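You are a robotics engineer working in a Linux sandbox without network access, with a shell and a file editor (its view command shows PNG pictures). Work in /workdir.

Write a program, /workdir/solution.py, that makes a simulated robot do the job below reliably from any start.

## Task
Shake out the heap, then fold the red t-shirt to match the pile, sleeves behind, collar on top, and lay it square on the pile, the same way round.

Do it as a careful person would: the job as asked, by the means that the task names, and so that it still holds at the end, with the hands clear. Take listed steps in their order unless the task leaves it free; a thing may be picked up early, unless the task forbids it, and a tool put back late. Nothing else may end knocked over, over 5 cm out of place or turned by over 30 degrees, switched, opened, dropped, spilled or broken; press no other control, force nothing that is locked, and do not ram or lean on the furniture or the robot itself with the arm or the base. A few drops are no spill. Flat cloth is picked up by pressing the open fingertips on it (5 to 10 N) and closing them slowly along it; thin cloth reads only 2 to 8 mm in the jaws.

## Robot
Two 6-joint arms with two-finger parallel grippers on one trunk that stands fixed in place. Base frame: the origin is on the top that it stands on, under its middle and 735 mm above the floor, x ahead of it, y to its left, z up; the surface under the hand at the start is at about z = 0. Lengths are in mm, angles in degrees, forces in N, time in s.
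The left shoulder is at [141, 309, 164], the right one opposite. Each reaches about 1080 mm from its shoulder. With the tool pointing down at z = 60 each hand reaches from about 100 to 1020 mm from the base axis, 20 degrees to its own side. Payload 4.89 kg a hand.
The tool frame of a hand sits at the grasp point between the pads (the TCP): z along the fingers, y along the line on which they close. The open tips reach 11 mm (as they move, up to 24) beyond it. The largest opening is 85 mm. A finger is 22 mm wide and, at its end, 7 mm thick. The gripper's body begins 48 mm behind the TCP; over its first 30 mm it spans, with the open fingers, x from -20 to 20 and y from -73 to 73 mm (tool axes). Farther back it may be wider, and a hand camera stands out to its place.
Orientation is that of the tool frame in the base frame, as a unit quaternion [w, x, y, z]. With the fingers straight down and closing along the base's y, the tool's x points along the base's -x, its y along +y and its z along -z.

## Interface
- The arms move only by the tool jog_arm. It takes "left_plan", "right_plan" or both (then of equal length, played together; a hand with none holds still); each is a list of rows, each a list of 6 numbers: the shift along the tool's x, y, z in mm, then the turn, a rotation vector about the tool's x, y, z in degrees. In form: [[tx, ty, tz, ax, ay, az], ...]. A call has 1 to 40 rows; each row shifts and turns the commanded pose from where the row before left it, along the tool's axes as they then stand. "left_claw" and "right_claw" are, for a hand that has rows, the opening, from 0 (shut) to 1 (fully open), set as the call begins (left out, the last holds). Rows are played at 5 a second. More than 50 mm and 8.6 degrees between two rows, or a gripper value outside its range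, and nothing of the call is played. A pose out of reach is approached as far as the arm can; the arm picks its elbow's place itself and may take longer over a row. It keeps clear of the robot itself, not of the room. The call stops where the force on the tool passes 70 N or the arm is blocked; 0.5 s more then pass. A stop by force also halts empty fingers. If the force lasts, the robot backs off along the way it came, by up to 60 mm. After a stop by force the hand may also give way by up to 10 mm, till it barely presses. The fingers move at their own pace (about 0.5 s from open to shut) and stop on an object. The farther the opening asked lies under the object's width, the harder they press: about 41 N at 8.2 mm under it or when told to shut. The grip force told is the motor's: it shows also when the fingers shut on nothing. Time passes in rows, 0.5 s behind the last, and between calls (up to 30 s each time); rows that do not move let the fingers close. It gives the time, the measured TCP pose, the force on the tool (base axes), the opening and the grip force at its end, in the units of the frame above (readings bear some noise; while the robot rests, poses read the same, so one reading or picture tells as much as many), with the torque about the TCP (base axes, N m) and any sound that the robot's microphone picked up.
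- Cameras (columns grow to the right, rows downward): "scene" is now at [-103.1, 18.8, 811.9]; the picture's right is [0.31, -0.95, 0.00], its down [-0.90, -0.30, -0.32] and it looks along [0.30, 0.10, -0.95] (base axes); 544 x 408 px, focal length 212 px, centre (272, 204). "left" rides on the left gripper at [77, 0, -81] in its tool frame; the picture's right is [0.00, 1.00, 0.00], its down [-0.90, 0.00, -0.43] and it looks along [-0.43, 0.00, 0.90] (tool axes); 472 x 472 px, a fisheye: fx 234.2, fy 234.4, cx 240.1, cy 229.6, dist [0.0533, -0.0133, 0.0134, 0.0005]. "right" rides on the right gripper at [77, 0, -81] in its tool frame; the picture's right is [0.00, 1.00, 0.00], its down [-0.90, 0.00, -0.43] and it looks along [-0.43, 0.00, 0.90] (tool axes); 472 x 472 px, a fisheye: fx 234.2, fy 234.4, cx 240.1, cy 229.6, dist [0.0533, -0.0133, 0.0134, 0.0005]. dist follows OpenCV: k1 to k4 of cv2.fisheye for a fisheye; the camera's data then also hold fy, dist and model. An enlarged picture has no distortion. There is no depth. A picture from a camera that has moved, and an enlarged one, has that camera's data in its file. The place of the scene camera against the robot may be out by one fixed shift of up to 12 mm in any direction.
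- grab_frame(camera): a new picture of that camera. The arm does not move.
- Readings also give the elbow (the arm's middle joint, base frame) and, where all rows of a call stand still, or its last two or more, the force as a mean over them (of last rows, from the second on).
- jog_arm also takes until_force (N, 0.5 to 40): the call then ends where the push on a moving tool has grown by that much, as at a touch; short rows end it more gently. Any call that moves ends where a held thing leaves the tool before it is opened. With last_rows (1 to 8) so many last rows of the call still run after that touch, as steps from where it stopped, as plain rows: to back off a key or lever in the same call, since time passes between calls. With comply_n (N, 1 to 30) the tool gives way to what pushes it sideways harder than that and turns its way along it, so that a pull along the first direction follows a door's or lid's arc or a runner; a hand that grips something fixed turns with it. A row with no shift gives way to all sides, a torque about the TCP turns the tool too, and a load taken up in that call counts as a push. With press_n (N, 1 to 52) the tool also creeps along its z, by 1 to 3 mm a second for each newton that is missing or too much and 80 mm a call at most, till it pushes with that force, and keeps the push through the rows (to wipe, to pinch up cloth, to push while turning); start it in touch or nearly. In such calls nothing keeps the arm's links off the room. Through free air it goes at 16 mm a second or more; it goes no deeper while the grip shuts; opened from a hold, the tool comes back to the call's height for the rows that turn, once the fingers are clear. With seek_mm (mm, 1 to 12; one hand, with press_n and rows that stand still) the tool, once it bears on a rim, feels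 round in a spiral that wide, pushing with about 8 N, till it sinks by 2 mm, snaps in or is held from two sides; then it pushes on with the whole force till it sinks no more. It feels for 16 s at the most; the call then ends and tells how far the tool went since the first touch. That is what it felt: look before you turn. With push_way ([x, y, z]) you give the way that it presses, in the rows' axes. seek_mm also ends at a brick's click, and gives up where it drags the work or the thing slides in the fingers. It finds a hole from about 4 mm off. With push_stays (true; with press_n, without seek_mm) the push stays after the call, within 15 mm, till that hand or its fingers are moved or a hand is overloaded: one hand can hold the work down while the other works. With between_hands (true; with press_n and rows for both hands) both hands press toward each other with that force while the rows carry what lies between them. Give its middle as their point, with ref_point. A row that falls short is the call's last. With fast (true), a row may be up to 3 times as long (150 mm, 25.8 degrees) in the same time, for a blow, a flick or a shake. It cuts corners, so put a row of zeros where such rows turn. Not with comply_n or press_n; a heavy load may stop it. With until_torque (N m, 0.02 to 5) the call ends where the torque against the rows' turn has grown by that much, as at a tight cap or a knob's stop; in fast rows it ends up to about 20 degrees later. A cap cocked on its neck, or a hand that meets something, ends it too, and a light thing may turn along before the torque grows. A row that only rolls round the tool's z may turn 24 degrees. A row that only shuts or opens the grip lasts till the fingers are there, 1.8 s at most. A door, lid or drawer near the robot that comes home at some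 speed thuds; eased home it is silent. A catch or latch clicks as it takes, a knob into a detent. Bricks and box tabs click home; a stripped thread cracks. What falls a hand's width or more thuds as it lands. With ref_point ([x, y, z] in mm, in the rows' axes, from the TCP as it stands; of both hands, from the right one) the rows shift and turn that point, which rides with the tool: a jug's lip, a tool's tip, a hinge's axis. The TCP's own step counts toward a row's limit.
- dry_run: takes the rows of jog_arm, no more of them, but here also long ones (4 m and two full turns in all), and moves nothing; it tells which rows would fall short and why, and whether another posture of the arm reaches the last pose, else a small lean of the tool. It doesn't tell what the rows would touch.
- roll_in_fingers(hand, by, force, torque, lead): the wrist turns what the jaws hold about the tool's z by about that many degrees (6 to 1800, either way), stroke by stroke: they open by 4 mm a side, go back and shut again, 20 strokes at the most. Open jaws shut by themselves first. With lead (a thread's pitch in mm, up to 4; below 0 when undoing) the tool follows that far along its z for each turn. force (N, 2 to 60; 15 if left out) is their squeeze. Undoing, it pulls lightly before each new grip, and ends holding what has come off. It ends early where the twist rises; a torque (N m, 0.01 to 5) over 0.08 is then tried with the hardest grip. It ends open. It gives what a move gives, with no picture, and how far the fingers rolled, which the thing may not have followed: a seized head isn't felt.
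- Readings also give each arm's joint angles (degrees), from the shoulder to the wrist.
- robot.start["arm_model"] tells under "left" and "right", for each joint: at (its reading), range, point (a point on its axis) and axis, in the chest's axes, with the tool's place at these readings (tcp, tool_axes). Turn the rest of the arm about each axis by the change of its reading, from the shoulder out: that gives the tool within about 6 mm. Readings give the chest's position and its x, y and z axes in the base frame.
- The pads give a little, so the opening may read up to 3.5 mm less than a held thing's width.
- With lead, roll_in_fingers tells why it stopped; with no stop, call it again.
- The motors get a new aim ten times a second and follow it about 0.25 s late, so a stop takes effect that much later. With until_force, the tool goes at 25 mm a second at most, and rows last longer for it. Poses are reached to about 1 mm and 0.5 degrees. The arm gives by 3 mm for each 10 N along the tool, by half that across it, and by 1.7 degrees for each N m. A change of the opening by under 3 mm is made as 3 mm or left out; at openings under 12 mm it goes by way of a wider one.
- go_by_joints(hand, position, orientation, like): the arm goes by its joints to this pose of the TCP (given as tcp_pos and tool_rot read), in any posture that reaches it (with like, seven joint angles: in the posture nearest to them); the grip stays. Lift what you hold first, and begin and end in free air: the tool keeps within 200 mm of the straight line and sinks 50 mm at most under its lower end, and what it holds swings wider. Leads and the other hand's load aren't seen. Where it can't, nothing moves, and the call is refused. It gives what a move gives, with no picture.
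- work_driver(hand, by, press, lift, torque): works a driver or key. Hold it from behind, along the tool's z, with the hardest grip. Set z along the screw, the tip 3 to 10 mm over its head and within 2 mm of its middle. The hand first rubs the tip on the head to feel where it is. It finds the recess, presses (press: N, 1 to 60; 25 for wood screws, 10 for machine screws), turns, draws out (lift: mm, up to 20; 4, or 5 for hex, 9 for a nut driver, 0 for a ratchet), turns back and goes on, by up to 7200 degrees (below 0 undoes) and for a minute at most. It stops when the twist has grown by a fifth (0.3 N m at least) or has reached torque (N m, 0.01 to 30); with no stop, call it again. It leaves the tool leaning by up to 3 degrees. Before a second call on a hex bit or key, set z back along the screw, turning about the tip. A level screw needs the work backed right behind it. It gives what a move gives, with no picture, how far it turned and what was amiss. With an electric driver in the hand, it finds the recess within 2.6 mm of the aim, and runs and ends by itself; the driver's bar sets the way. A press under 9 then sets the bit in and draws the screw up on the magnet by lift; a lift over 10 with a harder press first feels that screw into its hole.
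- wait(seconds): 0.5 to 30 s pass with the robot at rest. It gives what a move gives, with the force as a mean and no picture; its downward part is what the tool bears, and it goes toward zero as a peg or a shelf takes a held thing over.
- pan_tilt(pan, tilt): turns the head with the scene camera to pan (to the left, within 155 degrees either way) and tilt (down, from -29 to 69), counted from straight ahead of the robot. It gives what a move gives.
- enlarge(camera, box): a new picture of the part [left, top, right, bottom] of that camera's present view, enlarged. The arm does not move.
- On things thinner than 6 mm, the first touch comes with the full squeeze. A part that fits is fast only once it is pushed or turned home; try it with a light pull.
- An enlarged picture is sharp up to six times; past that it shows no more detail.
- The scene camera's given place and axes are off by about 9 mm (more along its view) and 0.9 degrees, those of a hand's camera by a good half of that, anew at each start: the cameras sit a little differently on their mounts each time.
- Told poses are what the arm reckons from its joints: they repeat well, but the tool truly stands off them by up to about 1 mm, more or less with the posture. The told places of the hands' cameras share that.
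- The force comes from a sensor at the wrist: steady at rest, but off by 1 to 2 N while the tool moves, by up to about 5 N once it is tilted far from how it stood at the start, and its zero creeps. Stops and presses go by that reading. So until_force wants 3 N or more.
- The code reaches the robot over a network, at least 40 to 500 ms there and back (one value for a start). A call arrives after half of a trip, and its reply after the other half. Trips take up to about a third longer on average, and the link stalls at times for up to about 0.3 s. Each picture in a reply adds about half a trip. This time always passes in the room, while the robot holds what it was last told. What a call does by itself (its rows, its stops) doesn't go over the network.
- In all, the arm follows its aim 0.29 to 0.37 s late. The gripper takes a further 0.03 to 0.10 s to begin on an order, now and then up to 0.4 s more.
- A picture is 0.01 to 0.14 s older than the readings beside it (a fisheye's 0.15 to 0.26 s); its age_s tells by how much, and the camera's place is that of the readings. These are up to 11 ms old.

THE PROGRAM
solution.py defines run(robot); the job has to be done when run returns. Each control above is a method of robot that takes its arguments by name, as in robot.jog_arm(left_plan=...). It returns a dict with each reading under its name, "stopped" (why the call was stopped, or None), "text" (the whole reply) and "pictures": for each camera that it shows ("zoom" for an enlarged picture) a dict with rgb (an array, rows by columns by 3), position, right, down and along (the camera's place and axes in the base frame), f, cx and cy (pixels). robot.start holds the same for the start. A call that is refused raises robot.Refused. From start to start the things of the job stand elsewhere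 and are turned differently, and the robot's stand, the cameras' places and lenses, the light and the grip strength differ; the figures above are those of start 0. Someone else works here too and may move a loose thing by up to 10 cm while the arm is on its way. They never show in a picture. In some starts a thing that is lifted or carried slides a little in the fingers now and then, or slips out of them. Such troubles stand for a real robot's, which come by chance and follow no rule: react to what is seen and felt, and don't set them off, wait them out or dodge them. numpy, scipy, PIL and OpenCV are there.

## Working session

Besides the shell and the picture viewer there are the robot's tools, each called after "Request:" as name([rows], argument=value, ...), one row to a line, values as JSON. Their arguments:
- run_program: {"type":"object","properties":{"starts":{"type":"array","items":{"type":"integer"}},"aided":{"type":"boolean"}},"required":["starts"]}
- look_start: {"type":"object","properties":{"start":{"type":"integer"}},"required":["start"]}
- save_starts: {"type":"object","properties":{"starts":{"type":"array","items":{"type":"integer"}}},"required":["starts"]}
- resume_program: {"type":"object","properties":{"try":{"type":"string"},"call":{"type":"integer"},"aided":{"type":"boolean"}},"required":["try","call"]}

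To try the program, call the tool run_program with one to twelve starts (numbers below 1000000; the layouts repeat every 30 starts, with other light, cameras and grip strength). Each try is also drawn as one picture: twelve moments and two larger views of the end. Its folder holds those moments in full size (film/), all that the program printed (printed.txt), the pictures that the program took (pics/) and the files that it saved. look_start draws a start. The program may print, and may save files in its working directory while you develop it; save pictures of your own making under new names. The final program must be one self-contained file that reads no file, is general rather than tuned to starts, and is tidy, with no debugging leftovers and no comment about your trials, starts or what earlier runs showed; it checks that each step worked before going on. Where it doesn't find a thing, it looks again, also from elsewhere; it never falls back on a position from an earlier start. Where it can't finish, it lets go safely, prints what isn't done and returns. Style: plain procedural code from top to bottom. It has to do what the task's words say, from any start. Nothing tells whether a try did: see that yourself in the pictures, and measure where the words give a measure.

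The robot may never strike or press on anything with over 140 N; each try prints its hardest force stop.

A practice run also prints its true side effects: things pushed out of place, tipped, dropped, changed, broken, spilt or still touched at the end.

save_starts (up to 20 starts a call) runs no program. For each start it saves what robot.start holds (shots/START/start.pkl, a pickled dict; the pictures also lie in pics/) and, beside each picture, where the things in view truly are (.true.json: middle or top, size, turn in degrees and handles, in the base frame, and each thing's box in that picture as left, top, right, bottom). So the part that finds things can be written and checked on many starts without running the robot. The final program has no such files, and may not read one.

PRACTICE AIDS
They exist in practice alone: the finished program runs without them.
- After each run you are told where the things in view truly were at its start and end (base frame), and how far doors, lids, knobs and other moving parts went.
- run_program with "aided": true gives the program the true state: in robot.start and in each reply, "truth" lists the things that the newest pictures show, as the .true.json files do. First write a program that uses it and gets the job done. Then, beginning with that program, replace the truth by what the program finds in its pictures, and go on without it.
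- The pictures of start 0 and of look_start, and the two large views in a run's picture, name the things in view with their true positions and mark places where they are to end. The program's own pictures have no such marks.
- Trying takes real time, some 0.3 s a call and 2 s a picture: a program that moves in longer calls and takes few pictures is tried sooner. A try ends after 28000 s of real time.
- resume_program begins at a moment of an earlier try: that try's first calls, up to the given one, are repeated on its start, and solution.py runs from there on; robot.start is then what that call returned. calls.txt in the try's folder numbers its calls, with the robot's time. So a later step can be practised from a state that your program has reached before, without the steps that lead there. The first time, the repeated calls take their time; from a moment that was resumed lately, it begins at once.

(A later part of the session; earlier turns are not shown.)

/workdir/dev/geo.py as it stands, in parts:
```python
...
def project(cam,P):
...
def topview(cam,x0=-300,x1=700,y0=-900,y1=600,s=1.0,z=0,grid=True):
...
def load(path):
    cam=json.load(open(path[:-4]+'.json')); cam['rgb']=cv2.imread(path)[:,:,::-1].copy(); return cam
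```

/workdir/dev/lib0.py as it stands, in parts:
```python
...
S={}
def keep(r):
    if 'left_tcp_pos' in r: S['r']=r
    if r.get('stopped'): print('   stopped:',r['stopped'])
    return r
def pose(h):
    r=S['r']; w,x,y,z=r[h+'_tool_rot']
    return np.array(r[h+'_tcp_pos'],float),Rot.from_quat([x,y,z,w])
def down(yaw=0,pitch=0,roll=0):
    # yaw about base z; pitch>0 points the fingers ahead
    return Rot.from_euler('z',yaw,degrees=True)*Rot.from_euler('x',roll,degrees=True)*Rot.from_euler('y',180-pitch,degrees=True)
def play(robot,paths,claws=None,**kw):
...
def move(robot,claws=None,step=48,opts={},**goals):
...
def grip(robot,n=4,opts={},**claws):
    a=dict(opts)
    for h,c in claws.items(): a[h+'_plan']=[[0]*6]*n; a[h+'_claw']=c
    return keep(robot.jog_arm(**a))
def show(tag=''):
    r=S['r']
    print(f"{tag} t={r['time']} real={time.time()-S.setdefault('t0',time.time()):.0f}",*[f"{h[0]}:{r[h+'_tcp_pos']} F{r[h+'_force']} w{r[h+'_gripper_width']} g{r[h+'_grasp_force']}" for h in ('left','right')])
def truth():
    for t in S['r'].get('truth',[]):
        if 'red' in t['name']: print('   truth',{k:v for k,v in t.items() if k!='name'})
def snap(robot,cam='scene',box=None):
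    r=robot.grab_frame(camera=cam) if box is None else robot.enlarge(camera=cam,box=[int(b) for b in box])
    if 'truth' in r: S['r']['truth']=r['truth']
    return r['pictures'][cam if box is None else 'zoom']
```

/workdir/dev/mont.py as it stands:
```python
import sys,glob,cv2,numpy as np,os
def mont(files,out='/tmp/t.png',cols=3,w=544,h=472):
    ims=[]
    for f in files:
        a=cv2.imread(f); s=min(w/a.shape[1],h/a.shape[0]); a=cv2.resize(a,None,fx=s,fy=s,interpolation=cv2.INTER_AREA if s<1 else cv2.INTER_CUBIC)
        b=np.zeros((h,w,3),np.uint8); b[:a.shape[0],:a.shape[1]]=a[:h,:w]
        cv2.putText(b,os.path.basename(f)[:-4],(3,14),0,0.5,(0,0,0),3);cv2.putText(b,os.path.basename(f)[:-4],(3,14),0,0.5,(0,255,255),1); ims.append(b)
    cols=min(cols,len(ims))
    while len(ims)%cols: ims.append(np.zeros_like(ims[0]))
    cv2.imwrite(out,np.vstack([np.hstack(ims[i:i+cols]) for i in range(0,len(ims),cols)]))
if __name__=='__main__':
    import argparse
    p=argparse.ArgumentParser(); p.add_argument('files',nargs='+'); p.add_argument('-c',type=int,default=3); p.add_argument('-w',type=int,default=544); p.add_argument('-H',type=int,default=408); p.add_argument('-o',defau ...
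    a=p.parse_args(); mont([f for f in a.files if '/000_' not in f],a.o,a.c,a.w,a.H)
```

View /tmp/t.png

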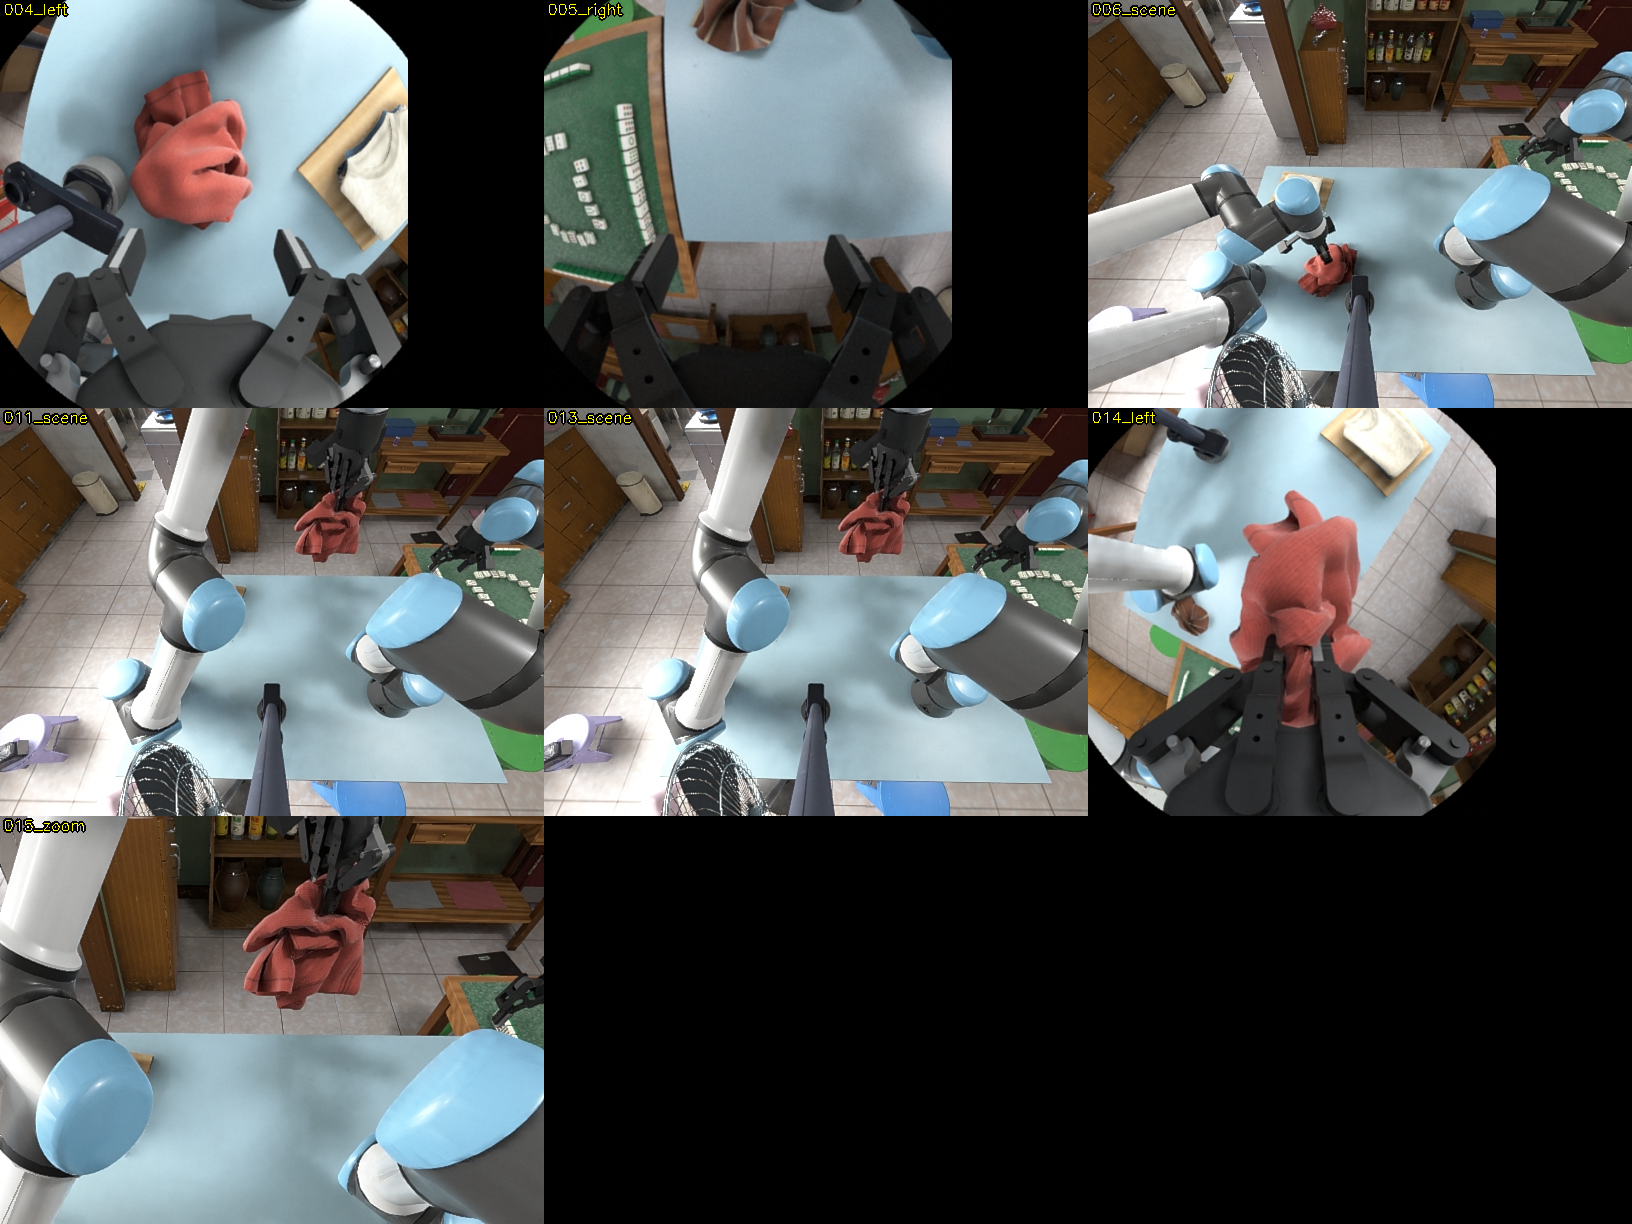

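```bash
cd /workdir; which gcc g++ cc clang rustc go tcc; pip list 2>/dev/null; cat runs/006_start0/calls.txt; python3 -c "
import sys; sys.path.insert(0,'dev')
from geo import *
a=topview(load('runs/006_start0/pics/005_right.png'),s=1.5,x0=-100,y0=-900,y1=0)
b=topview(load('runs/006_start0/pics/014_left.png'),s=1.5,x0=-100,y0=-900,y1=500)
cv2.imwrite('/tmp/t.png',np.hstack([a,b]))
"
```

```text
1 1.3 s pan_tilt
2 7.1 s jog_arm
3 7.3 s grab_frame
4 7.6 s grab_frame
5 7.8 s grab_frame
6 9.7 s jog_arm
7 13.2 s jog_arm
8 17.2 s jog_arm
9 17.6 s grab_frame
10 20.3 s wait
11 20.5 s grab_frame
12 20.8 s grab_frame
13 21.1 s enlargewhich: no gcc in (/usr/local/sbin:/usr/local/bin:/usr/sbin:/usr/bin:/sbin:/bin)
which: no g++ in (/usr/local/sbin:/usr/local/bin:/usr/sbin:/usr/bin:/sbin:/bin)
which: no cc in (/usr/local/sbin:/usr/local/bin:/usr/sbin:/usr/bin:/sbin:/bin)
which: no clang in (/usr/local/sbin:/usr/local/bin:/usr/sbin:/usr/bin:/sbin:/bin)
which: no rustc in (/usr/local/sbin:/usr/local/bin:/usr/sbin:/usr/bin:/sbin:/bin)
which: no go in (/usr/local/sbin:/usr/local/bin:/usr/sbin:/usr/bin:/sbin:/bin)
which: no tcc in (/usr/local/sbin:/usr/local/bin:/usr/sbin:/usr/bin:/sbin:/bin)
```

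View /tmp/t.png

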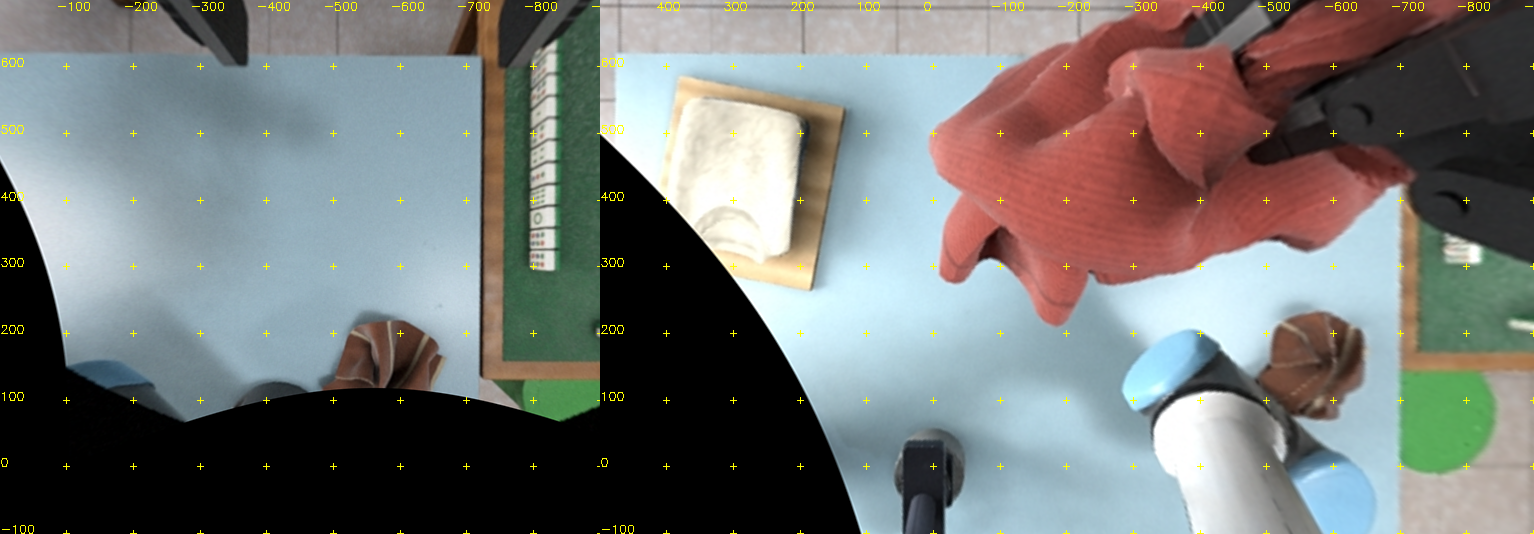

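```bash
cd /workdir; python3 -c "
import sys; sys.path.insert(0,'dev')
from geo import *
np.set_printoptions(precision=2,suppress=True)
ims=[]
for i in range(30):
    s=pickle.load(open(f'shots/{i}/start.pkl','rb')); t=json.load(open(f'shots/{i}/pics/000_scene.true.json'))['things']
    out=[]
    c=s['pictures']['scene']
    def col(c,p,r=4):
        u,v=project(c,np.array(p,float)).astype(int); 
        if not(r<=u<c['rgb'].shape[1]-r and r<=v<c['rgb'].shape[0]-r): return None
        return np.median(c['rgb'][v-r:v+r+1,u-r:u+r+1].reshape(-1,3),0).astype(int)
    print(i,'red',col(c,[120,110,70],8),'table',col(c,[400,-150,0]),'cream',col(c,t[1]['centre']),'| R table',col(s['pictures']['right'],[450,-150,0]),'L cream',col(s['pictures']['left'],t[1]['centre']))
    ims.append(topview(c,s=4,x0=-200,x1=680,y0=-800,y1=520,grid=False))
cv2.imwrite('/tmp/t.png',np.vstack([np.hstack(ims[j:j+5]) for j in range(0,30,5)]))
"
```

```text
0 red [94 45 40] table [157 185 195] cream [225 219 199] | R table [170 197 212] L cream [250 246 229]
1 red [63 25 19] table [156 171 169] cream [210 189 160] | R table [167 170 160] L cream [188 173 149]
2 red [89 37 31] table [198 214 212] cream [208 186 161] | R table [186 199 199] L cream [188 172 150]
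3 red [85 37 29] table [210 229 226] cream [254 238 207] | R table [204 217 216] L cream [229 225 198]
4 red [67 28 22] table [207 222 220] cream [227 205 177] | R table [238 250 245] L cream [229 214 186]
5 red [54 22 17] table [177 197 198] cream [201 188 167] | R table [184 206 212] L cream [208 193 169]
6 red [56 22 17] table [181 202 204] cream [224 210 186] | R table [190 206 205] L cream [249 230 202]
7 red [64 28 22] table [139 155 155] cream [194 177 153] | R table [157 172 170] L cream [186 179 153]
8 red [109  46  38] table [225 234 224] cream [187 170 149] | R table [221 224 213] L cream [190 166 144]
9 red [69 31 26] table [163 185 184] cream [136 132 121] | R table [158 171 165] L cream [158 146 128]
10 red [99 45 40] table [177 195 198] cream [219 202 180] | R table [181 195 200] L cream [197 204 190]
11 red [77 33 27] table [206 228 229] cream [174 161 141] | R table [201 210 207] L cream [172 165 150]
12 red [59 24 19] table [139 147 141] cream [134 155 158] | R table [173 177 170] L cream [186 163 135]
13 red [68 28 21] table [159 174 168] cream [153 141 123] | R table [179 188 178] L cream [158 142 120]
14 red [79 36 26] table [199 214 196] cream [215 194 157] | R table [199 217 205] L cream [207 188 158]
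15 red [56 21 17] table [137 153 158] cream [174 160 142] | R table [162 180 188] L cream [168 162 148]
16 red [53 21 17] table [162 180 183] cream [193 187 177] | R table [187 205 210] L cream [223 216 208]
17 red [75 30 24] table [201 212 203] cream [238 215 182] | R table [214 218 206] L cream [247 228 193]
18 red [67 28 21] table [187 199 193] cream [140 125 107] | R table [205 215 207] L cream [130 120 105]
19 red [66 28 24] table [172 198 203] cream [158 153 135] | R table [180 202 198] L cream [130 124 105]
20 red [42 15 12] table [163 187 198] cream [212 200 183] | R table [167 186 185] L cream [214 212 196]
21 red [64 26 20] table [214 223 221] cream [233 204 176] | R table [215 233 241] L cream [234 216 191]
22 red [52 20 16] table [168 186 190] cream [211 197 178] | R table [189 209 215] L cream [238 224 201]
23 red [85 35 28] table [190 203 199] cream [172 152 129] | R table [171 189 189] L cream [138 130 111]
24 red [75 33 31] table [175 197 214] cream [183 171 164] | R table [176 190 198] L cream [198 188 178]
25 red [72 33 27] table [151 167 167] cream [162 150 131] | R table [163 185 185] L cream [207 181 153]
26 red [60 26 23] table [182 208 217] cream [157 148 135] | R table [199 212 217] L cream [210 191 173]
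27 red [83 36 29] table [166 187 187] cream [234 217 186] | R table [143 165 168] L cream [177 167 143]
28 red [46 17 14] table [177 203 214] cream [149 143 130] | R table [177 193 197] L cream [165 151 135]
29 red [58 23 18] table [155 168 161] cream [200 179 151] | R table [161 171 166] L cream [240 212 180]
```

View /tmp/t.png

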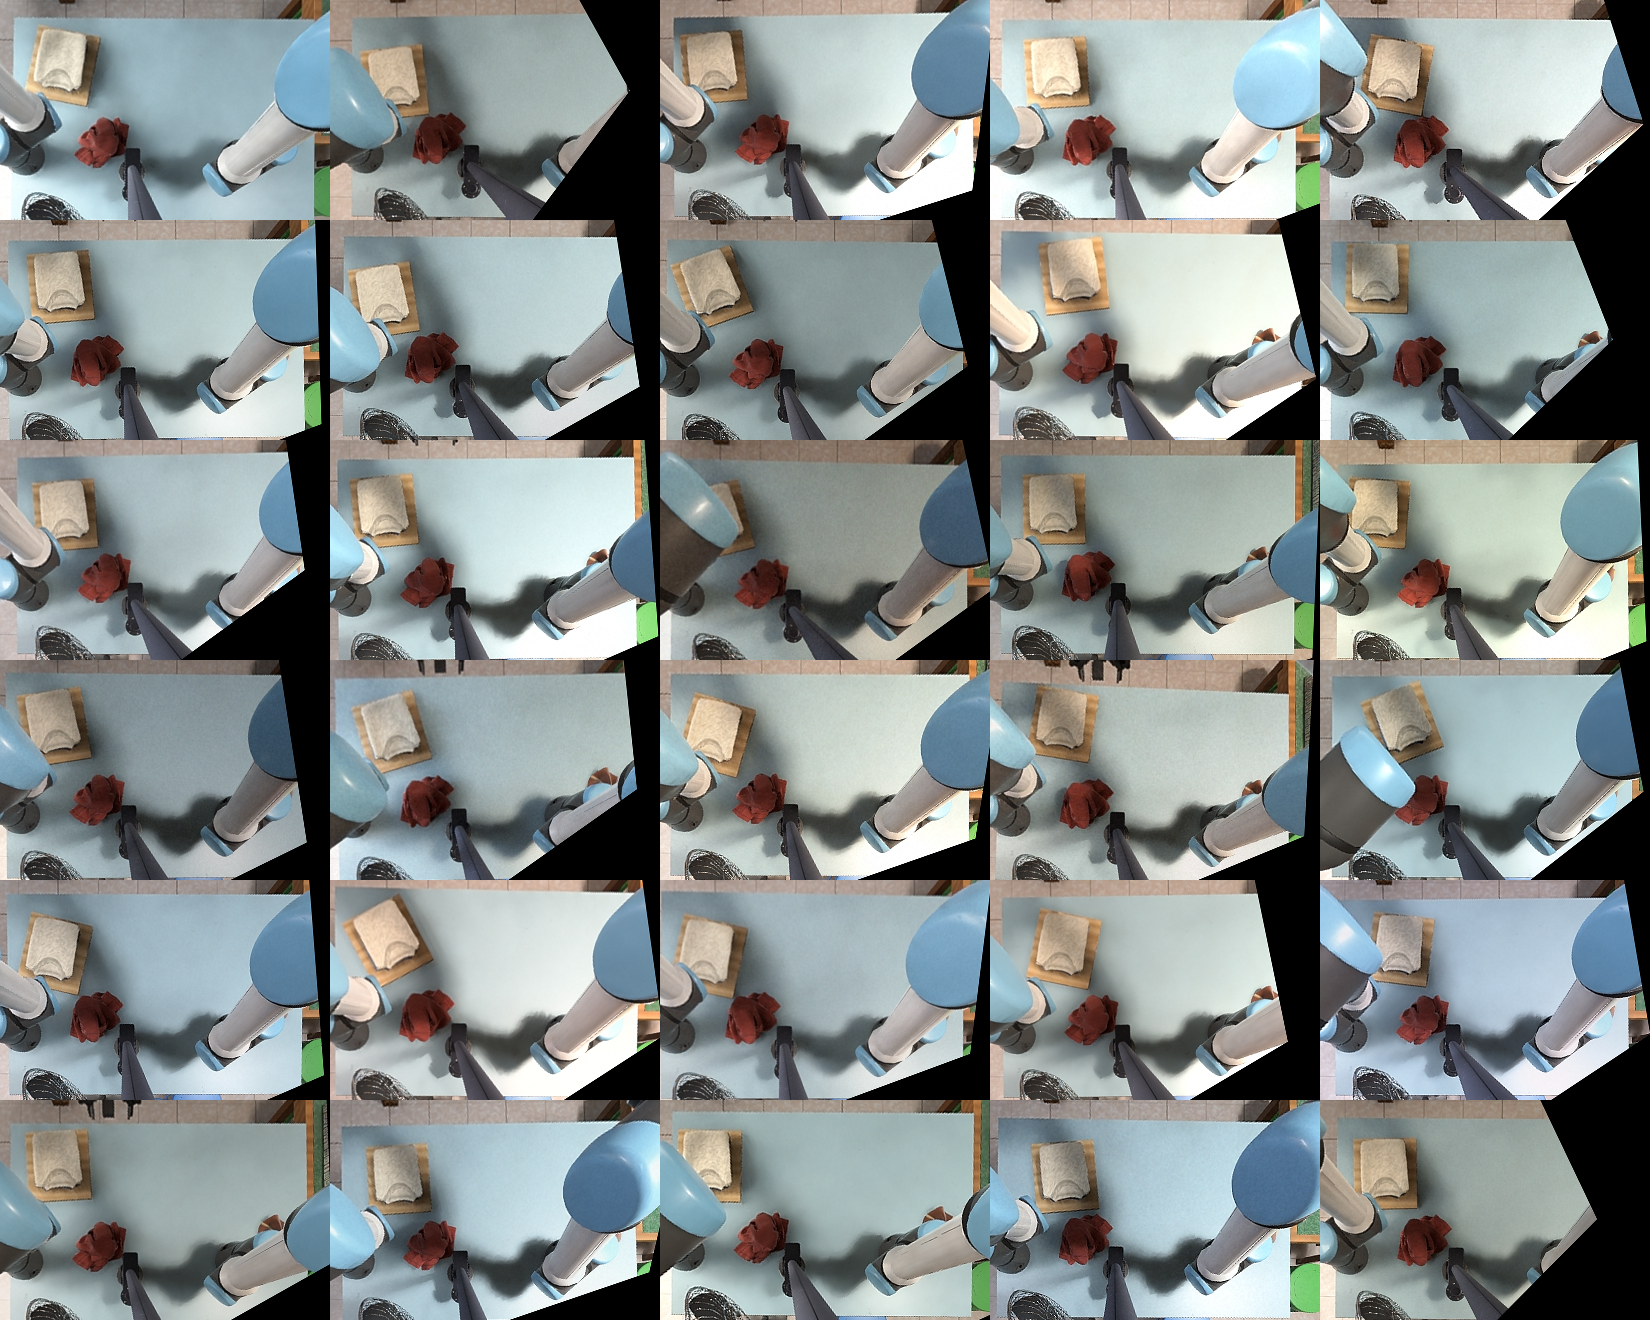

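```bash
cd /workdir; cat > dev/lib1.py <<'EOF'
PX=2.0; X1=680; Y1=520; NX=440; NY=660
GX,GY=np.meshgrid(X1-PX*np.arange(NX),Y1-PX*np.arange(NY),indexing='ij')
BASE={'left':np.array([60.,420.]),'right':np.array([60.,-420.])}
def project(cam,P):
    P=np.asarray(P,float)-np.asarray(cam['position'])
    x=P@np.asarray(cam['right']);y=P@np.asarray(cam['down']);z=P@np.asarray(cam['along'])
    if cam.get('model')=='fisheye':
        r=np.hypot(x,y)+1e-9; th=np.arctan2(r,z); k=cam['dist']
        td=th*(1+k[0]*th**2+k[1]*th**4+k[2]*th**6+k[3]*th**8)
        return np.stack([cam['cx']+cam['f']*td*x/r, cam['cy']+cam.get('fy',cam['f'])*td*y/r],-1)
    z=np.maximum(z,1e-3)
    return np.stack([cam['cx']+cam['f']*x/z, cam['cy']+cam['f']*y/z],-1)
def topview(cam,z=5):
    uv=project(cam,np.stack([GX,GY,np.full_like(GX,z)],-1)).astype(np.float32)-0.5
    return cv2.remap(np.ascontiguousarray(cam['rgb']),uv[...,0],uv[...,1],cv2.INTER_LINEAR)
def red(im):
    r,g,b=cv2.split(cv2.GaussianBlur(im.astype(np.float32),(0,0),0.8))
    return (r>1.4*g+3)&(np.abs(g-b)<0.3*(r-b))
def biggest(m):
    n,l,st,_=cv2.connectedComponentsWithStats(m.astype(np.uint8))
    return l==1+np.argmax(st[1:,4])
def look(robot,tag=''):
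    if 'cam' not in S: S['cam']=snap(robot)
    uv=project(S['cam'],[[x,y,0] for x in (0,660) for y in (-720,260)])
    cam=snap(robot,'scene',np.r_[uv.min(0),uv.max(0)].clip(0,[544,408,544,408]))
    top=topview(cam); m=biggest(red(top)&(GX<640)&(GY>-740))
    S['n']=S.get('n',0)+1
    o=top[:,:,::-1].copy()
    for t in S['r'].get('truth',[]):
        if 'red' in t['name']:
            for p,nm in zip(t['own_corners']+[t['neck']],['h','h','s','s','n']):
                c=(int((Y1-p[1])/PX),int((X1-p[0])/PX)); cv2.circle(o,c,3,(0,255,255),1); cv2.putText(o,nm,c,0,0.5,(0,255,255),1)
    cv2.imwrite(f'top{S["n"]:02d}{tag}.png',o)
    print('look',tag,'area',m.sum()*PX*PX/100); truth()
    return np.c_[GX[m],GY[m]]
def azim(h,p):
    d=np.asarray(p)[:2]-BASE[h]; return np.degrees(np.arctan2(d[1],d[0]))
def nearyaw(y,ref): return ref+(y-ref+90)%180-90
def tipof(P,d,inset=22):
    s=P@d; q=P[s>s.max()-4].mean(0)
    N=P[np.linalg.norm(P-q,axis=1)<55]; u=q-N.mean(0); u/=np.linalg.norm(u)
    return q-u*inset,u
def pinch(robot,z=20.5,w=50,others={},**g):
    goals={}
    for h,(p,u) in g.items():
        R=down(nearyaw(np.degrees(np.arctan2(u[1],u[0])),azim(h,p)))
        goals[h]=[(np.r_[p,150],R),(np.r_[p,45],R)]
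    move(robot,claws={h:w/85 for h in g},**goals)
    move(robot,step=14,**{h:(np.r_[v[-1][0][:2],z],v[-1][1]) for h,v in goals.items()}); show('touch')
    grip(robot,n=1,**{h:0 for h in g}); show('shut')
def shake(robot,hands,d=(50,0,40),n=3):
    d=np.array(d,float); paths={}
    for h in hands:
        p,R=pose(h); paths[h]=[(p+d*k,R) for k in [-1,-1]+[1,1,-1,-1]*n+[0]]
    play(robot,paths,fast=True)
EOF
cat > dev/e2.py <<'EOF'
def run(robot):
    keep(robot.start); show('start')
    keep(robot.pan_tilt(pan=-10,tilt=62))
    LP=((520,480,400),down(-10))
    move(robot,left=LP,right=((480,-100,420),down(20)))
    P=look(robot,'heap')
    p,u=tipof(P,np.array([0.85,-0.5]))
    move(robot,right=(np.r_[p+[40,-20],220],down(45)))
    pinch(robot,right=(p,u))
    for k in range(2):
        p0,R0=pose('right')
        move(robot,right=[(p0+[30,-20,200],R0),((440,-120,700),down(20,55))]); show('up'); 
        shake(robot,['right']); show('shaken'); truth()
        snap(robot); snap(robot,'left')
        move(robot,right=[((420,-30,620),down(20,55)),((420,-280,300),down(0,20)),((420,-610,40),down(-20))]); show('laid')
        if k==0:
            grip(robot,n=1,right=0.6)
            move(robot,right=((480,-300,420),down(0)))
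        P=look(robot,'strip')
        p,u=tipof(P,np.array([0,1.]))
        if k==0: pinch(robot,right=(p,u))
    move(robot,left=((520,150,300),down(-40)))
    pinch(robot,left=(p,u))
    pl,Rl=pose('left'); pr,Rr=pose('right'); d=np.linalg.norm(pl-pr); print('dist',d)
    move(robot,left=((400,-250+d/2,480),down(-20)),right=((400,-250-d/2,480),down(-20))); show('up')
    snap(robot)
    for k in range(3):
        pl,Rl=pose('left'); move(robot,left=(pl+[0,15,0],Rl)); show('stretch')
    move(robot,left=(pl,Rl))
    shake(robot,['left','right'],(50,0,20),2); snap(robot); truth()
    pl,Rl=pose('left'); pr,Rr=pose('right')
    move(robot,left=[((300,pl[1],400),Rl),((590,pl[1],45),Rl)],right=[((300,pr[1],400),Rr),((590,pr[1],45),Rr)])
    grip(robot,n=1,left=.6,right=.6)
    move(robot,left=((520,150,400),down(-30)),right=((480,-300,420),down(0)))
    look(robot,'flat'); snap(robot,'right'); show('end')
EOF
cat dev/lib0.py dev/lib1.py dev/e2.py > solution.py
```

```text
(no output)
```

Request:
run_program(starts=[0,1,2,3], aided=true)

```text
start 0: the program ran to its end; ended at 93 s after 42 calls; force stops 0; side effects: none; picture: runs/007_start0/film.png
truly, at the start (base frame, mm): red t-shirt middle [117.0, 111.0, 32.0], its own corners (two of the hem, then the upper outer ends) [[196.0, 115.0, 1.0], [124.0, 106.0, 1.0], [68.0, 209.0, 1.0], [172.0, 34.0, 1.0]], the middle of its top edge [33.0, 133.0, 5.0], 21% lying open; folded cream t-shirt middle [419.0, 274.0, 41.0], turned 81.0 degrees; folded blue t-shirt middle [422.0, 287.0, 20.0], turned 78.0 degrees; linen board middle [421.0, 278.0, 5.0], turned 79.0 degrees
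truly, at the end (base frame, mm): red t-shirt middle [586.0, -223.0, 21.0], its own corners (two of the hem, then the upper outer ends) [[540.0, -336.0, 6.0], [573.0, -272.0, 2.0], [592.0, -402.0, 11.0], [599.0, -81.0, 19.0]], the middle of its top edge [594.0, -240.0, 4.0], 21% lying open; folded cream t-shirt middle [419.0, 274.0, 41.0], turned 81.0 degrees; folded blue t-shirt middle [422.0, 287.0, 20.0], turned 78.0 degrees; linen board middle [421.0, 278.0, 5.0], turned 79.0 degrees
1.9, -1.2, 5.9] w7.0 g33.1
   truth {'centre': [479.0, -114.0, 529.0], 'corners': [[424.0, -82.0, 536.0], [430.0, -140.0, 591.0], [579.0, -128.0, 514.0], [553.0, -38.0, 521.0]], 'top_z': 701.0, 'own_corners': [[429.0, -133.0, 651.0], [537.0, -74.0, 577.0], [494.0, -134.0, 682.0], [563.0, -138.0, 333.0]], 'lies_open': 0.11, 'neck': [551.0, -141.0, 561.0]}
laid t=59.3 real=532 l:[520.0, 480.3, 399.6] F[-0.2, 0.1, 0.2] w85.1 g0.1 r:[420.1, -610.8, 40.9] F[0.1, 0.1, 1.0] w7.0 g32.3
look strip area 217.36
   truth {'centre': [384.0, -475.0, 17.0], 'corners': [[303.0, -378.0, 12.0], [427.0, -634.0, 6.0], [448.0, -614.0, 7.0], [377.0, -300.0, 6.0]], 'top_z': 55.0, 'own_corners': [[376.0, -601.0, 40.0], [466.0, -486.0, 5.0], [430.0, -630.0, 1.0], [380.0, -333.0, 8.0]], 'lies_open': 0.27, 'neck': [460.0, -496.0, 2.0]}
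touch t=67.0 real=604 l:[370.9, -330.7, 23.3] F[-0.4, 0.2, 4.0] w50.3 g0.0 r:[420.5, -610.5, 40.5] F[0.3, 0.1, 0.7] w7.0 g32.1
shut t=72.8 real=650 l:[371.8, -331.4, 26.4] F[0.8, 1.8, 9.2] w8.1 g20.8 r:[420.5, -610.4, 40.6] F[0.0, 0.1, 0.7] w7.0 g32.6
dist 283.574205455997
   short left 6 [ 402.6 -107.6  474.3] [ 400.         -108.21289727  480.        ]
up t=75.8 real=675 l:[402.6, -107.6, 474.3] F[-0.4, -0.9, -0.5] w7.8 g19.7 r:[399.7, -389.6, 478.9] F[0.5, 0.5, -0.3] w7.0 g32.9
stretch t=77.1 real=687 l:[403.1, -93.0, 474.6] F[-0.1, -1.9, -0.3] w7.8 g20.0 r:[400.0, -389.8, 478.8] F[0.5, 1.4, -0.6] w7.0 g33.4
stretch t=78.1 real=694 l:[403.2, -78.2, 474.2] F[-0.7, -4.3, -0.7] w7.8 g19.9 r:[400.1, -389.3, 478.8] F[0.8, 3.4, -0.4] w7.0 g33.4
stretch t=79.1 real=701 l:[402.4, -64.6, 475.0] F[-0.9, -7.6, -1.1] w8.1 g21.0 r:[400.0, -388.6, 479.1] F[1.2, 6.5, -0.4] w7.8 g33.9
   truth {'centre': [401.0, -242.0, 452.0], 'corners': [[380.0, -61.0, 453.0], [396.0, -411.0, 436.0], [409.0, -416.0, 441.0], [430.0, -82.0, 451.0]], 'top_z': 501.0, 'own_corners': [[358.0, -367.0, 474.0], [438.0, -294.0, 369.0], [409.0, -416.0, 441.0], [413.0, -80.0, 455.0]], 'lies_open': 0.2, 'neck': [418.0, -255.0, 401.0]}
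look flat area 317.76
   truth {'centre': [586.0, -223.0, 21.0], 'corners': [[578.0, -51.0, 9.0], [564.0, -395.0, 16.0], [598.0, -398.0, 7.0], [610.0, -61.0, 21.0]], 'top_z': 57.0, 'own_corners': [[540.0, -336.0, 6.0], [573.0, -272.0, 2.0], [592.0, -402.0, 11.0], [599.0, -81.0, 19.0]], 'lies_open': 0.21, 'neck': [594.0, -240.0, 4.0]}
end t=91.8 real=794 l:[519.5, 148.0, 400.5] F[-0.1, -0.3, 0.3] w50.7 g0.1 r:[480.8, -296.9, 418.5] F[0.6, -0.7, -0.3] w51.4 g0.1

start 1: the program ran to its end; ended at 89 s after 42 calls; force stops 0; side effects: none; picture: runs/007_start1/film.png
truly, at the start (base frame, mm): red t-shirt middle [123.0, 129.0, 32.0], its own corners (two of the hem, then the upper outer ends) [[44.0, 125.0, 1.0], [116.0, 134.0, 1.0], [172.0, 31.0, 1.0], [68.0, 206.0, 1.0]], the middle of its top edge [207.0, 107.0, 5.0], 21% lying open; folded cream t-shirt middle [348.0, 295.0, 41.0], turned 97.0 degrees; folded blue t-shirt middle [346.0, 299.0, 20.0], turned 95.0 degrees; linen board middle [349.0, 300.0, 5.0], turned 96.0 degrees
truly, at the end (base frame, mm): red t-shirt middle [575.0, -187.0, 14.0], its own corners (two of the hem, then the upper outer ends) [[609.0, -447.0, 5.0], [533.0, -262.0, 2.0], [563.0, -60.0, 13.0], [424.0, -201.0, 1.0]], the middle of its top edge [609.0, -54.0, 9.0], 38% lying open; folded cream t-shirt middle [348.0, 295.0, 41.0], turned 97.0 degrees; folded blue t-shirt middle [346.0, 299.0, 20.0], turned 95.0 degrees
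corners': [[339.0, -156.0, 254.0], [497.0, -179.0, 337.0], [502.0, -83.0, 362.0], [317.0, -56.0, 267.0]], 'top_z': 711.0, 'own_corners': [[464.0, -85.0, 701.0], [465.0, -77.0, 465.0], [316.0, -74.0, 258.0], [499.0, -96.0, 345.0]], 'lies_open': 0.13, 'neck': [366.0, -159.0, 260.0]}
laid t=58.5 real=467 l:[519.8, 479.4, 400.2] F[0.2, 0.2, -0.3] w85.1 g0.0 r:[420.9, -610.1, 40.1] F[-0.6, 0.1, 0.0] w4.0 g38.1
look strip area 404.72
   truth {'centre': [399.0, -381.0, 16.0], 'corners': [[317.0, -219.0, 3.0], [392.0, -607.0, 22.0], [458.0, -618.0, 2.0], [437.0, -200.0, 18.0]], 'top_z': 59.0, 'own_corners': [[450.0, -620.0, 9.0], [463.0, -404.0, 23.0], [327.0, -226.0, 9.0], [506.0, -303.0, 13.0]], 'lies_open': 0.34, 'neck': [350.0, -266.0, 1.0]}
   short left 5 [ 374.3 -243.2   25.4] [ 373.28934193 -243.46528154   20.5       ]
touch t=66.8 real=560 l:[374.3, -243.2, 25.4] F[1.0, 1.3, 8.7] w51.1 g2.2 r:[421.3, -609.7, 40.4] F[-0.1, 0.5, 0.0] w4.0 g37.8
shut t=69.6 real=591 l:[375.1, -243.9, 28.6] F[1.8, 0.5, 14.8] w7.2 g32.9 r:[421.3, -609.7, 40.5] F[-0.4, 0.3, 0.0] w4.0 g38.0
dist 368.89793981533705
   short left 8 [403.8 -67.2 472.9] [400.         -65.55103009 480.        ]
up t=72.7 real=618 l:[403.8, -67.2, 472.9] F[-0.8, -1.6, -0.7] w6.8 g31.0 r:[399.6, -433.0, 478.9] F[-0.2, 0.5, -0.4] w4.0 g37.7
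stretch t=73.9 real=628 l:[403.5, -52.7, 472.5] F[-0.5, -2.4, -0.8] w6.8 g30.3 r:[399.6, -432.7, 478.8] F[0.1, 1.5, -0.3] w4.0 g37.9
stretch t=74.9 real=637 l:[403.8, -37.1, 472.6] F[-0.3, -3.6, -0.8] w6.8 g30.8 r:[399.7, -432.4, 478.7] F[0.1, 2.8, -0.6] w4.0 g37.7
stretch t=75.8 real=645 l:[403.4, -23.1, 472.9] F[-0.9, -5.2, -0.5] w6.8 g31.2 r:[399.5, -431.7, 478.7] F[0.4, 4.4, -0.4] w4.0 g38.1
   truth {'centre': [417.0, -194.0, 407.0], 'corners': [[370.0, -425.0, 459.0], [429.0, -455.0, 439.0], [417.0, -3.0, 412.0], [387.0, 8.0, 425.0]], 'top_z': 474.0, 'own_corners': [[435.0, -449.0, 432.0], [437.0, -265.0, 317.0], [386.0, -47.0, 428.0], [483.0, -214.0, 236.0]], 'lies_open': 0.21, 'neck': [426.0, -51.0, 434.0]}
look flat area 558.0
   truth {'centre': [575.0, -187.0, 14.0], 'corners': [[572.0, -451.0, 24.0], [609.0, -447.0, 5.0], [622.0, -10.0, 9.0], [587.0, 20.0, 3.0]], 'top_z': 52.0, 'own_corners': [[609.0, -447.0, 5.0], [533.0, -262.0, 2.0], [563.0, -60.0, 13.0], [424.0, -201.0, 1.0]], 'lies_open': 0.38, 'neck': [609.0, -54.0, 9.0]}
end t=88.2 real=732 l:[518.0, 149.8, 399.1] F[0.3, 0.2, -0.4] w50.8 g0.1 r:[478.0, -301.9, 420.3] F[-0.1, 0.1, -0.5] w51.7 g0.2

start 2: the program ran to its end; ended at 111 s after 42 calls; force stops 0; side effects: none; picture: runs/007_start2/film.png
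truly, at the start (base frame, mm): red t-shirt middle [117.0, 111.0, 32.0], its own corners (two of the hem, then the upper outer ends) [[196.0, 115.0, 1.0], [124.0, 106.0, 1.0], [68.0, 209.0, 1.0], [172.0, 34.0, 1.0]], the middle of its top edge [33.0, 133.0, 5.0], 21% lying open; folded cream t-shirt middle [408.0, 309.0, 41.0], turned 95.0 degrees; folded blue t-shirt middle [406.0, 314.0, 20.0], turned 93.0 degrees; linen board middle [409.0, 314.0, 5.0], turned 94.0 degrees
truly, at the end (base frame, mm): red t-shirt middle [558.0, -249.0, 16.0], its own corners (two of the hem, then the upper outer ends) [[408.0, -241.0, 2.0], [571.0, -417.0, 4.0], [623.0, -446.0, 5.0], [581.0, -23.0, 8.0]], the middle of its top edge [600.0, -231.0, 2.0], 40% lying open; folded cream t-shirt middle [408.0, 309.0, 41.0], turned 95.0 degrees; folded blue t-shirt middle [406.0, 314.0, 20.0], turned 93.0 degrees; linen board middle [409.0, 314.0, 5.0], turned 94.0 degrees
-0.5, -1.6] w3.9 g37.6
   truth {'centre': [427.0, -126.0, 481.0], 'corners': [[347.0, -137.0, 275.0], [415.0, -185.0, 401.0], [517.0, -163.0, 379.0], [465.0, -35.0, 521.0]], 'top_z': 714.0, 'own_corners': [[515.0, -159.0, 389.0], [463.0, -125.0, 639.0], [461.0, -109.0, 708.0], [377.0, -111.0, 234.0]], 'lies_open': 0.12, 'neck': [467.0, -52.0, 467.0]}
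laid t=69.4 real=541 l:[519.5, 479.3, 399.7] F[-0.3, 0.0, -0.3] w85.1 g0.0 r:[419.7, -610.8, 40.4] F[-0.2, 0.6, 0.4] w3.9 g37.9
look strip area 356.72
   truth {'centre': [388.0, -430.0, 17.0], 'corners': [[299.0, -228.0, 8.0], [393.0, -617.0, 5.0], [451.0, -625.0, 27.0], [372.0, -207.0, 2.0]], 'top_z': 44.0, 'own_corners': [[409.0, -413.0, 2.0], [405.0, -583.0, 3.0], [448.0, -613.0, 26.0], [379.0, -221.0, 1.0]], 'lies_open': 0.35, 'neck': [473.0, -416.0, 2.0]}
touch t=78.9 real=619 l:[361.3, -232.5, 23.5] F[-0.5, 1.1, 6.8] w50.4 g1.1 r:[420.1, -610.7, 40.5] F[-0.6, 0.5, -0.2] w3.9 g37.4
shut t=85.2 real=667 l:[362.1, -233.6, 26.7] F[2.2, -0.9, 12.1] w7.1 g14.3 r:[420.1, -610.7, 40.5] F[-0.3, 0.6, 0.0] w3.9 g37.5
dist 381.7837738825473
   short left 6 [402.5 -61.4 474.7] [400.         -59.10811306 480.        ]
up t=88.9 real=693 l:[402.5, -61.4, 474.7] F[-0.3, -0.6, -0.1] w6.9 g13.3 r:[401.4, -439.5, 478.9] F[-0.4, 0.8, -0.8] w3.9 g38.5
stretch t=91.2 real=706 l:[402.9, -47.3, 473.9] F[-0.4, -1.3, -0.3] w6.9 g12.7 r:[402.0, -439.9, 479.1] F[-0.4, 0.6, -0.8] w3.9 g37.4
stretch t=92.6 real=714 l:[402.7, -32.0, 474.7] F[0.1, -2.9, -0.4] w6.9 g13.5 r:[402.0, -439.6, 479.0] F[-0.1, 2.1, -1.1] w3.9 g37.8
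stretch t=94.1 real=724 l:[402.8, -18.0, 474.5] F[-0.6, -5.0, -0.2] w7.1 g13.7 r:[402.4, -439.0, 479.1] F[-0.3, 4.1, -1.0] w3.9 g37.5
   truth {'centre': [392.0, -253.0, 414.0], 'corners': [[367.0, -436.0, 426.0], [433.0, -455.0, 466.0], [422.0, -39.0, 453.0], [370.0, -24.0, 462.0]], 'top_z': 480.0, 'own_corners': [[406.0, -240.0, 236.0], [380.0, -424.0, 430.0], [430.0, -443.0, 464.0], [382.0, -28.0, 443.0]], 'lies_open': 0.19, 'neck': [431.0, -231.0, 381.0]}
look flat area 582.44
   truth {'centre': [558.0, -249.0, 16.0], 'corners': [[580.0, -3.0, 30.0], [477.0, -385.0, 19.0], [621.0, -458.0, 7.0], [608.0, -18.0, 25.0]], 'top_z': 48.0, 'own_corners': [[408.0, -241.0, 2.0], [571.0, -417.0, 4.0], [623.0, -446.0, 5.0], [581.0, -23.0, 8.0]], 'lies_open': 0.4, 'neck': [600.0, -231.0, 2.0]}
end t=109.2 real=820 l:[520.5, 149.6, 400.8] F[-0.3, -0.3, -0.2] w51.5 g0.0 r:[480.1, -300.2, 420.7] F[0.2, 0.0, -0.5] w51.5 g0.1

start 3: the program ran to its end; ended at 78 s after 42 calls; force stops 0; side effects: none; picture: runs/007_start3/film.png
truly, at the start (base frame, mm): red t-shirt middle [123.0, 129.0, 32.0], its own corners (two of the hem, then the upper outer ends) [[44.0, 125.0, 1.0], [116.0, 134.0, 1.0], [172.0, 31.0, 1.0], [68.0, 206.0, 1.0]], the middle of its top edge [207.0, 107.0, 5.0], 21% lying open; folded cream t-shirt middle [396.0, 247.0, 41.0], turned 95.0 degrees; folded blue t-shirt middle [394.0, 253.0, 20.0], turned 92.0 degrees; linen board middle [397.0, 252.0, 5.0], turned 94.0 degrees
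truly, at the end (base frame, mm): red t-shirt middle [554.0, -216.0, 10.0], its own corners (two of the hem, then the upper outer ends) [[586.0, -497.0, 6.0], [420.0, -248.0, 26.0], [594.0, 4.0, 7.0], [472.0, -281.0, 1.0]], the middle of its top edge [551.0, -67.0, 2.0], 39% lying open; folded cream t-shirt middle [396.0, 247.0, 41.0], turned 95.0 degrees; folded blue t-shirt middle [394.0, 253.0, 20.0], turned 92.0 degrees; linen board middle [397.0, 252.0, 5.0], turned 94.0 degrees
real=373 l:[519.5, 480.5, 400.0] F[0.0, 0.3, -0.1] w85.1 g0.0 r:[445.6, -121.6, 696.0] F[2.9, -2.5, -0.9] w3.6 g21.6
   truth {'centre': [426.0, -116.0, 406.0], 'corners': [[309.0, -136.0, 226.0], [477.0, -184.0, 374.0], [534.0, -107.0, 344.0], [398.0, -49.0, 228.0]], 'top_z': 700.0, 'own_corners': [[476.0, -111.0, 700.0], [523.0, -125.0, 387.0], [367.0, -111.0, 182.0], [455.0, -61.0, 356.0]], 'lies_open': 0.13, 'neck': [426.0, -87.0, 255.0]}
laid t=52.8 real=409 l:[519.5, 480.0, 399.8] F[0.2, 0.0, -0.3] w85.1 g0.0 r:[420.4, -612.1, 40.7] F[-0.6, 0.7, 0.1] w3.6 g22.1
look strip area 385.2
   truth {'centre': [406.0, -359.0, 17.0], 'corners': [[331.0, -198.0, 11.0], [390.0, -606.0, 21.0], [441.0, -620.0, 16.0], [422.0, -157.0, 7.0]], 'top_z': 54.0, 'own_corners': [[441.0, -620.0, 16.0], [424.0, -372.0, 2.0], [413.0, -167.0, 1.0], [433.0, -334.0, 54.0]], 'lies_open': 0.33, 'neck': [444.0, -221.0, 15.0]}
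touch t=59.3 real=473 l:[409.7, -172.3, 21.1] F[0.2, 0.0, 0.5] w50.4 g0.0 r:[420.8, -611.8, 41.0] F[-0.9, 0.8, 0.1] w3.6 g21.7
shut t=61.0 real=497 l:[410.1, -172.5, 23.4] F[-2.0, 1.1, 7.7] w4.0 g21.9 r:[420.8, -611.8, 41.0] F[-0.9, 0.7, 0.1] w3.6 g21.5
dist 439.7826053858883
up t=64.0 real=528 l:[401.9, -31.3, 477.4] F[0.0, -0.9, -0.8] w4.0 g22.4 r:[402.5, -469.2, 479.4] F[-0.6, 0.0, -0.4] w3.6 g21.4
stretch t=65.0 real=538 l:[402.6, -16.6, 477.2] F[0.1, -1.1, -0.7] w4.0 g21.8 r:[402.7, -469.5, 479.4] F[-0.7, 0.2, -0.5] w3.6 g22.2
stretch t=65.8 real=546 l:[401.8, -0.9, 477.6] F[-0.1, -1.1, 0.0] w4.0 g22.1 r:[402.7, -469.5, 479.4] F[-0.3, 0.4, -0.6] w3.6 g22.2
stretch t=66.7 real=554 l:[401.7, 13.3, 477.2] F[-0.3, -1.6, -0.3] w4.0 g21.4 r:[402.7, -469.3, 479.3] F[-0.2, 1.2, -0.6] w3.6 g22.0
   truth {'centre': [426.0, -219.0, 398.0], 'corners': [[388.0, 5.0, 470.0], [373.0, -460.0, 460.0], [423.0, -477.0, 455.0], [432.0, -9.0, 462.0]], 'top_z': 478.0, 'own_corners': [[423.0, -477.0, 455.0], [415.0, -260.0, 264.0], [398.0, 0.0, 456.0], [533.0, -288.0, 249.0]], 'lies_open': 0.29, 'neck': [462.0, -73.0, 379.0]}
look flat area 578.84
   truth {'centre': [554.0, -216.0, 10.0], 'corners': [[581.0, -493.0, 13.0], [591.0, -493.0, 13.0], [615.0, 11.0, 5.0], [594.0, 11.0, 2.0]], 'top_z': 38.0, 'own_corners': [[586.0, -497.0, 6.0], [420.0, -248.0, 26.0], [594.0, 4.0, 7.0], [472.0, -281.0, 1.0]], 'lies_open': 0.39, 'neck': [551.0, -67.0, 2.0]}
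end t=77.7 real=629 l:[518.3, 149.5, 399.7] F[0.5, 0.0, -0.2] w51.7 g0.1 r:[480.7, -301.4, 421.0] F[-0.7, 0.1, -0.3] w51.1 g0.0
```

```bash
cd /workdir; ls runs/007_start0 runs/007_start0/pics; python3 dev/mont.py runs/007_start?/top0[234]*.png -c 3 -w 600 -H 400; python3 dev/mont.py runs/007_start[03]/pics/*_{scene,left}.png -c 4 -w 440 -H 330 -o /tmp/u.png; cat runs/007_start3/calls.txt | tr '\n' ';'
```

```text
runs/007_start0:
calls.txt
film
film.png
pics
printed.txt
solution.py
top01heap.png
top02strip.png
top03strip.png
top04flat.png

runs/007_start0/pics:
000_left.json
000_left.png
000_right.json
000_right.png
000_scene.json
000_scene.png
003_scene.json
003_scene.png
004_zoom.json
004_zoom.png
014_scene.json
014_scene.png
015_left.json
015_left.png
020_zoom.json
020_zoom.png
029_scene.json
029_scene.png
030_left.json
030_left.png
033_zoom.json
033_zoom.png
041_scene.json
041_scene.png
048_scene.json
048_scene.png
053_zoom.json
053_zoom.png
054_right.json
054_right.png
1 1.4 s pan_tilt;2 3.1 s jog_arm;3 3.1 s grab_frame;4 3.3 s enlarge;5 5.7 s jog_arm;6 9.8 s jog_arm;7 11.5 s jog_arm;8 14.2 s jog_arm;9 19.7 s jog_arm;10 23.5 s jog_arm;11 23.6 s grab_frame;12 23.7 s grab_frame;13 28.6 s jog_arm;14 29.9 s jog_arm;15 32.7 s jog_arm;16 32.8 s enlarge;17 35.9 s jog_arm;18 37.6 s jog_arm;19 40.0 s jog_arm;20 44.0 s jog_arm;21 47.7 s jog_arm;22 47.8 s grab_frame;23 47.9 s grab_frame;24 52.8 s jog_arm;25 52.9 s enlarge;26 55.4 s jog_arm;27 58.2 s jog_arm;28 59.3 s jog_arm;29 61.0 s jog_arm;30 64.0 s jog_arm;31 64.0 s grab_frame;32 65.0 s jog_arm;33 65.8 s jog_arm;34 66.7 s jog_arm;35 67.6 s jog_arm;36 70.6 s jog_arm;37 70.6 s grab_frame;38 74.0 s jog_arm;39 75.2 s jog_arm;40 77.7 s jog_arm;41 77.8 s enlarge;42 77.9 s grab_frame;
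```

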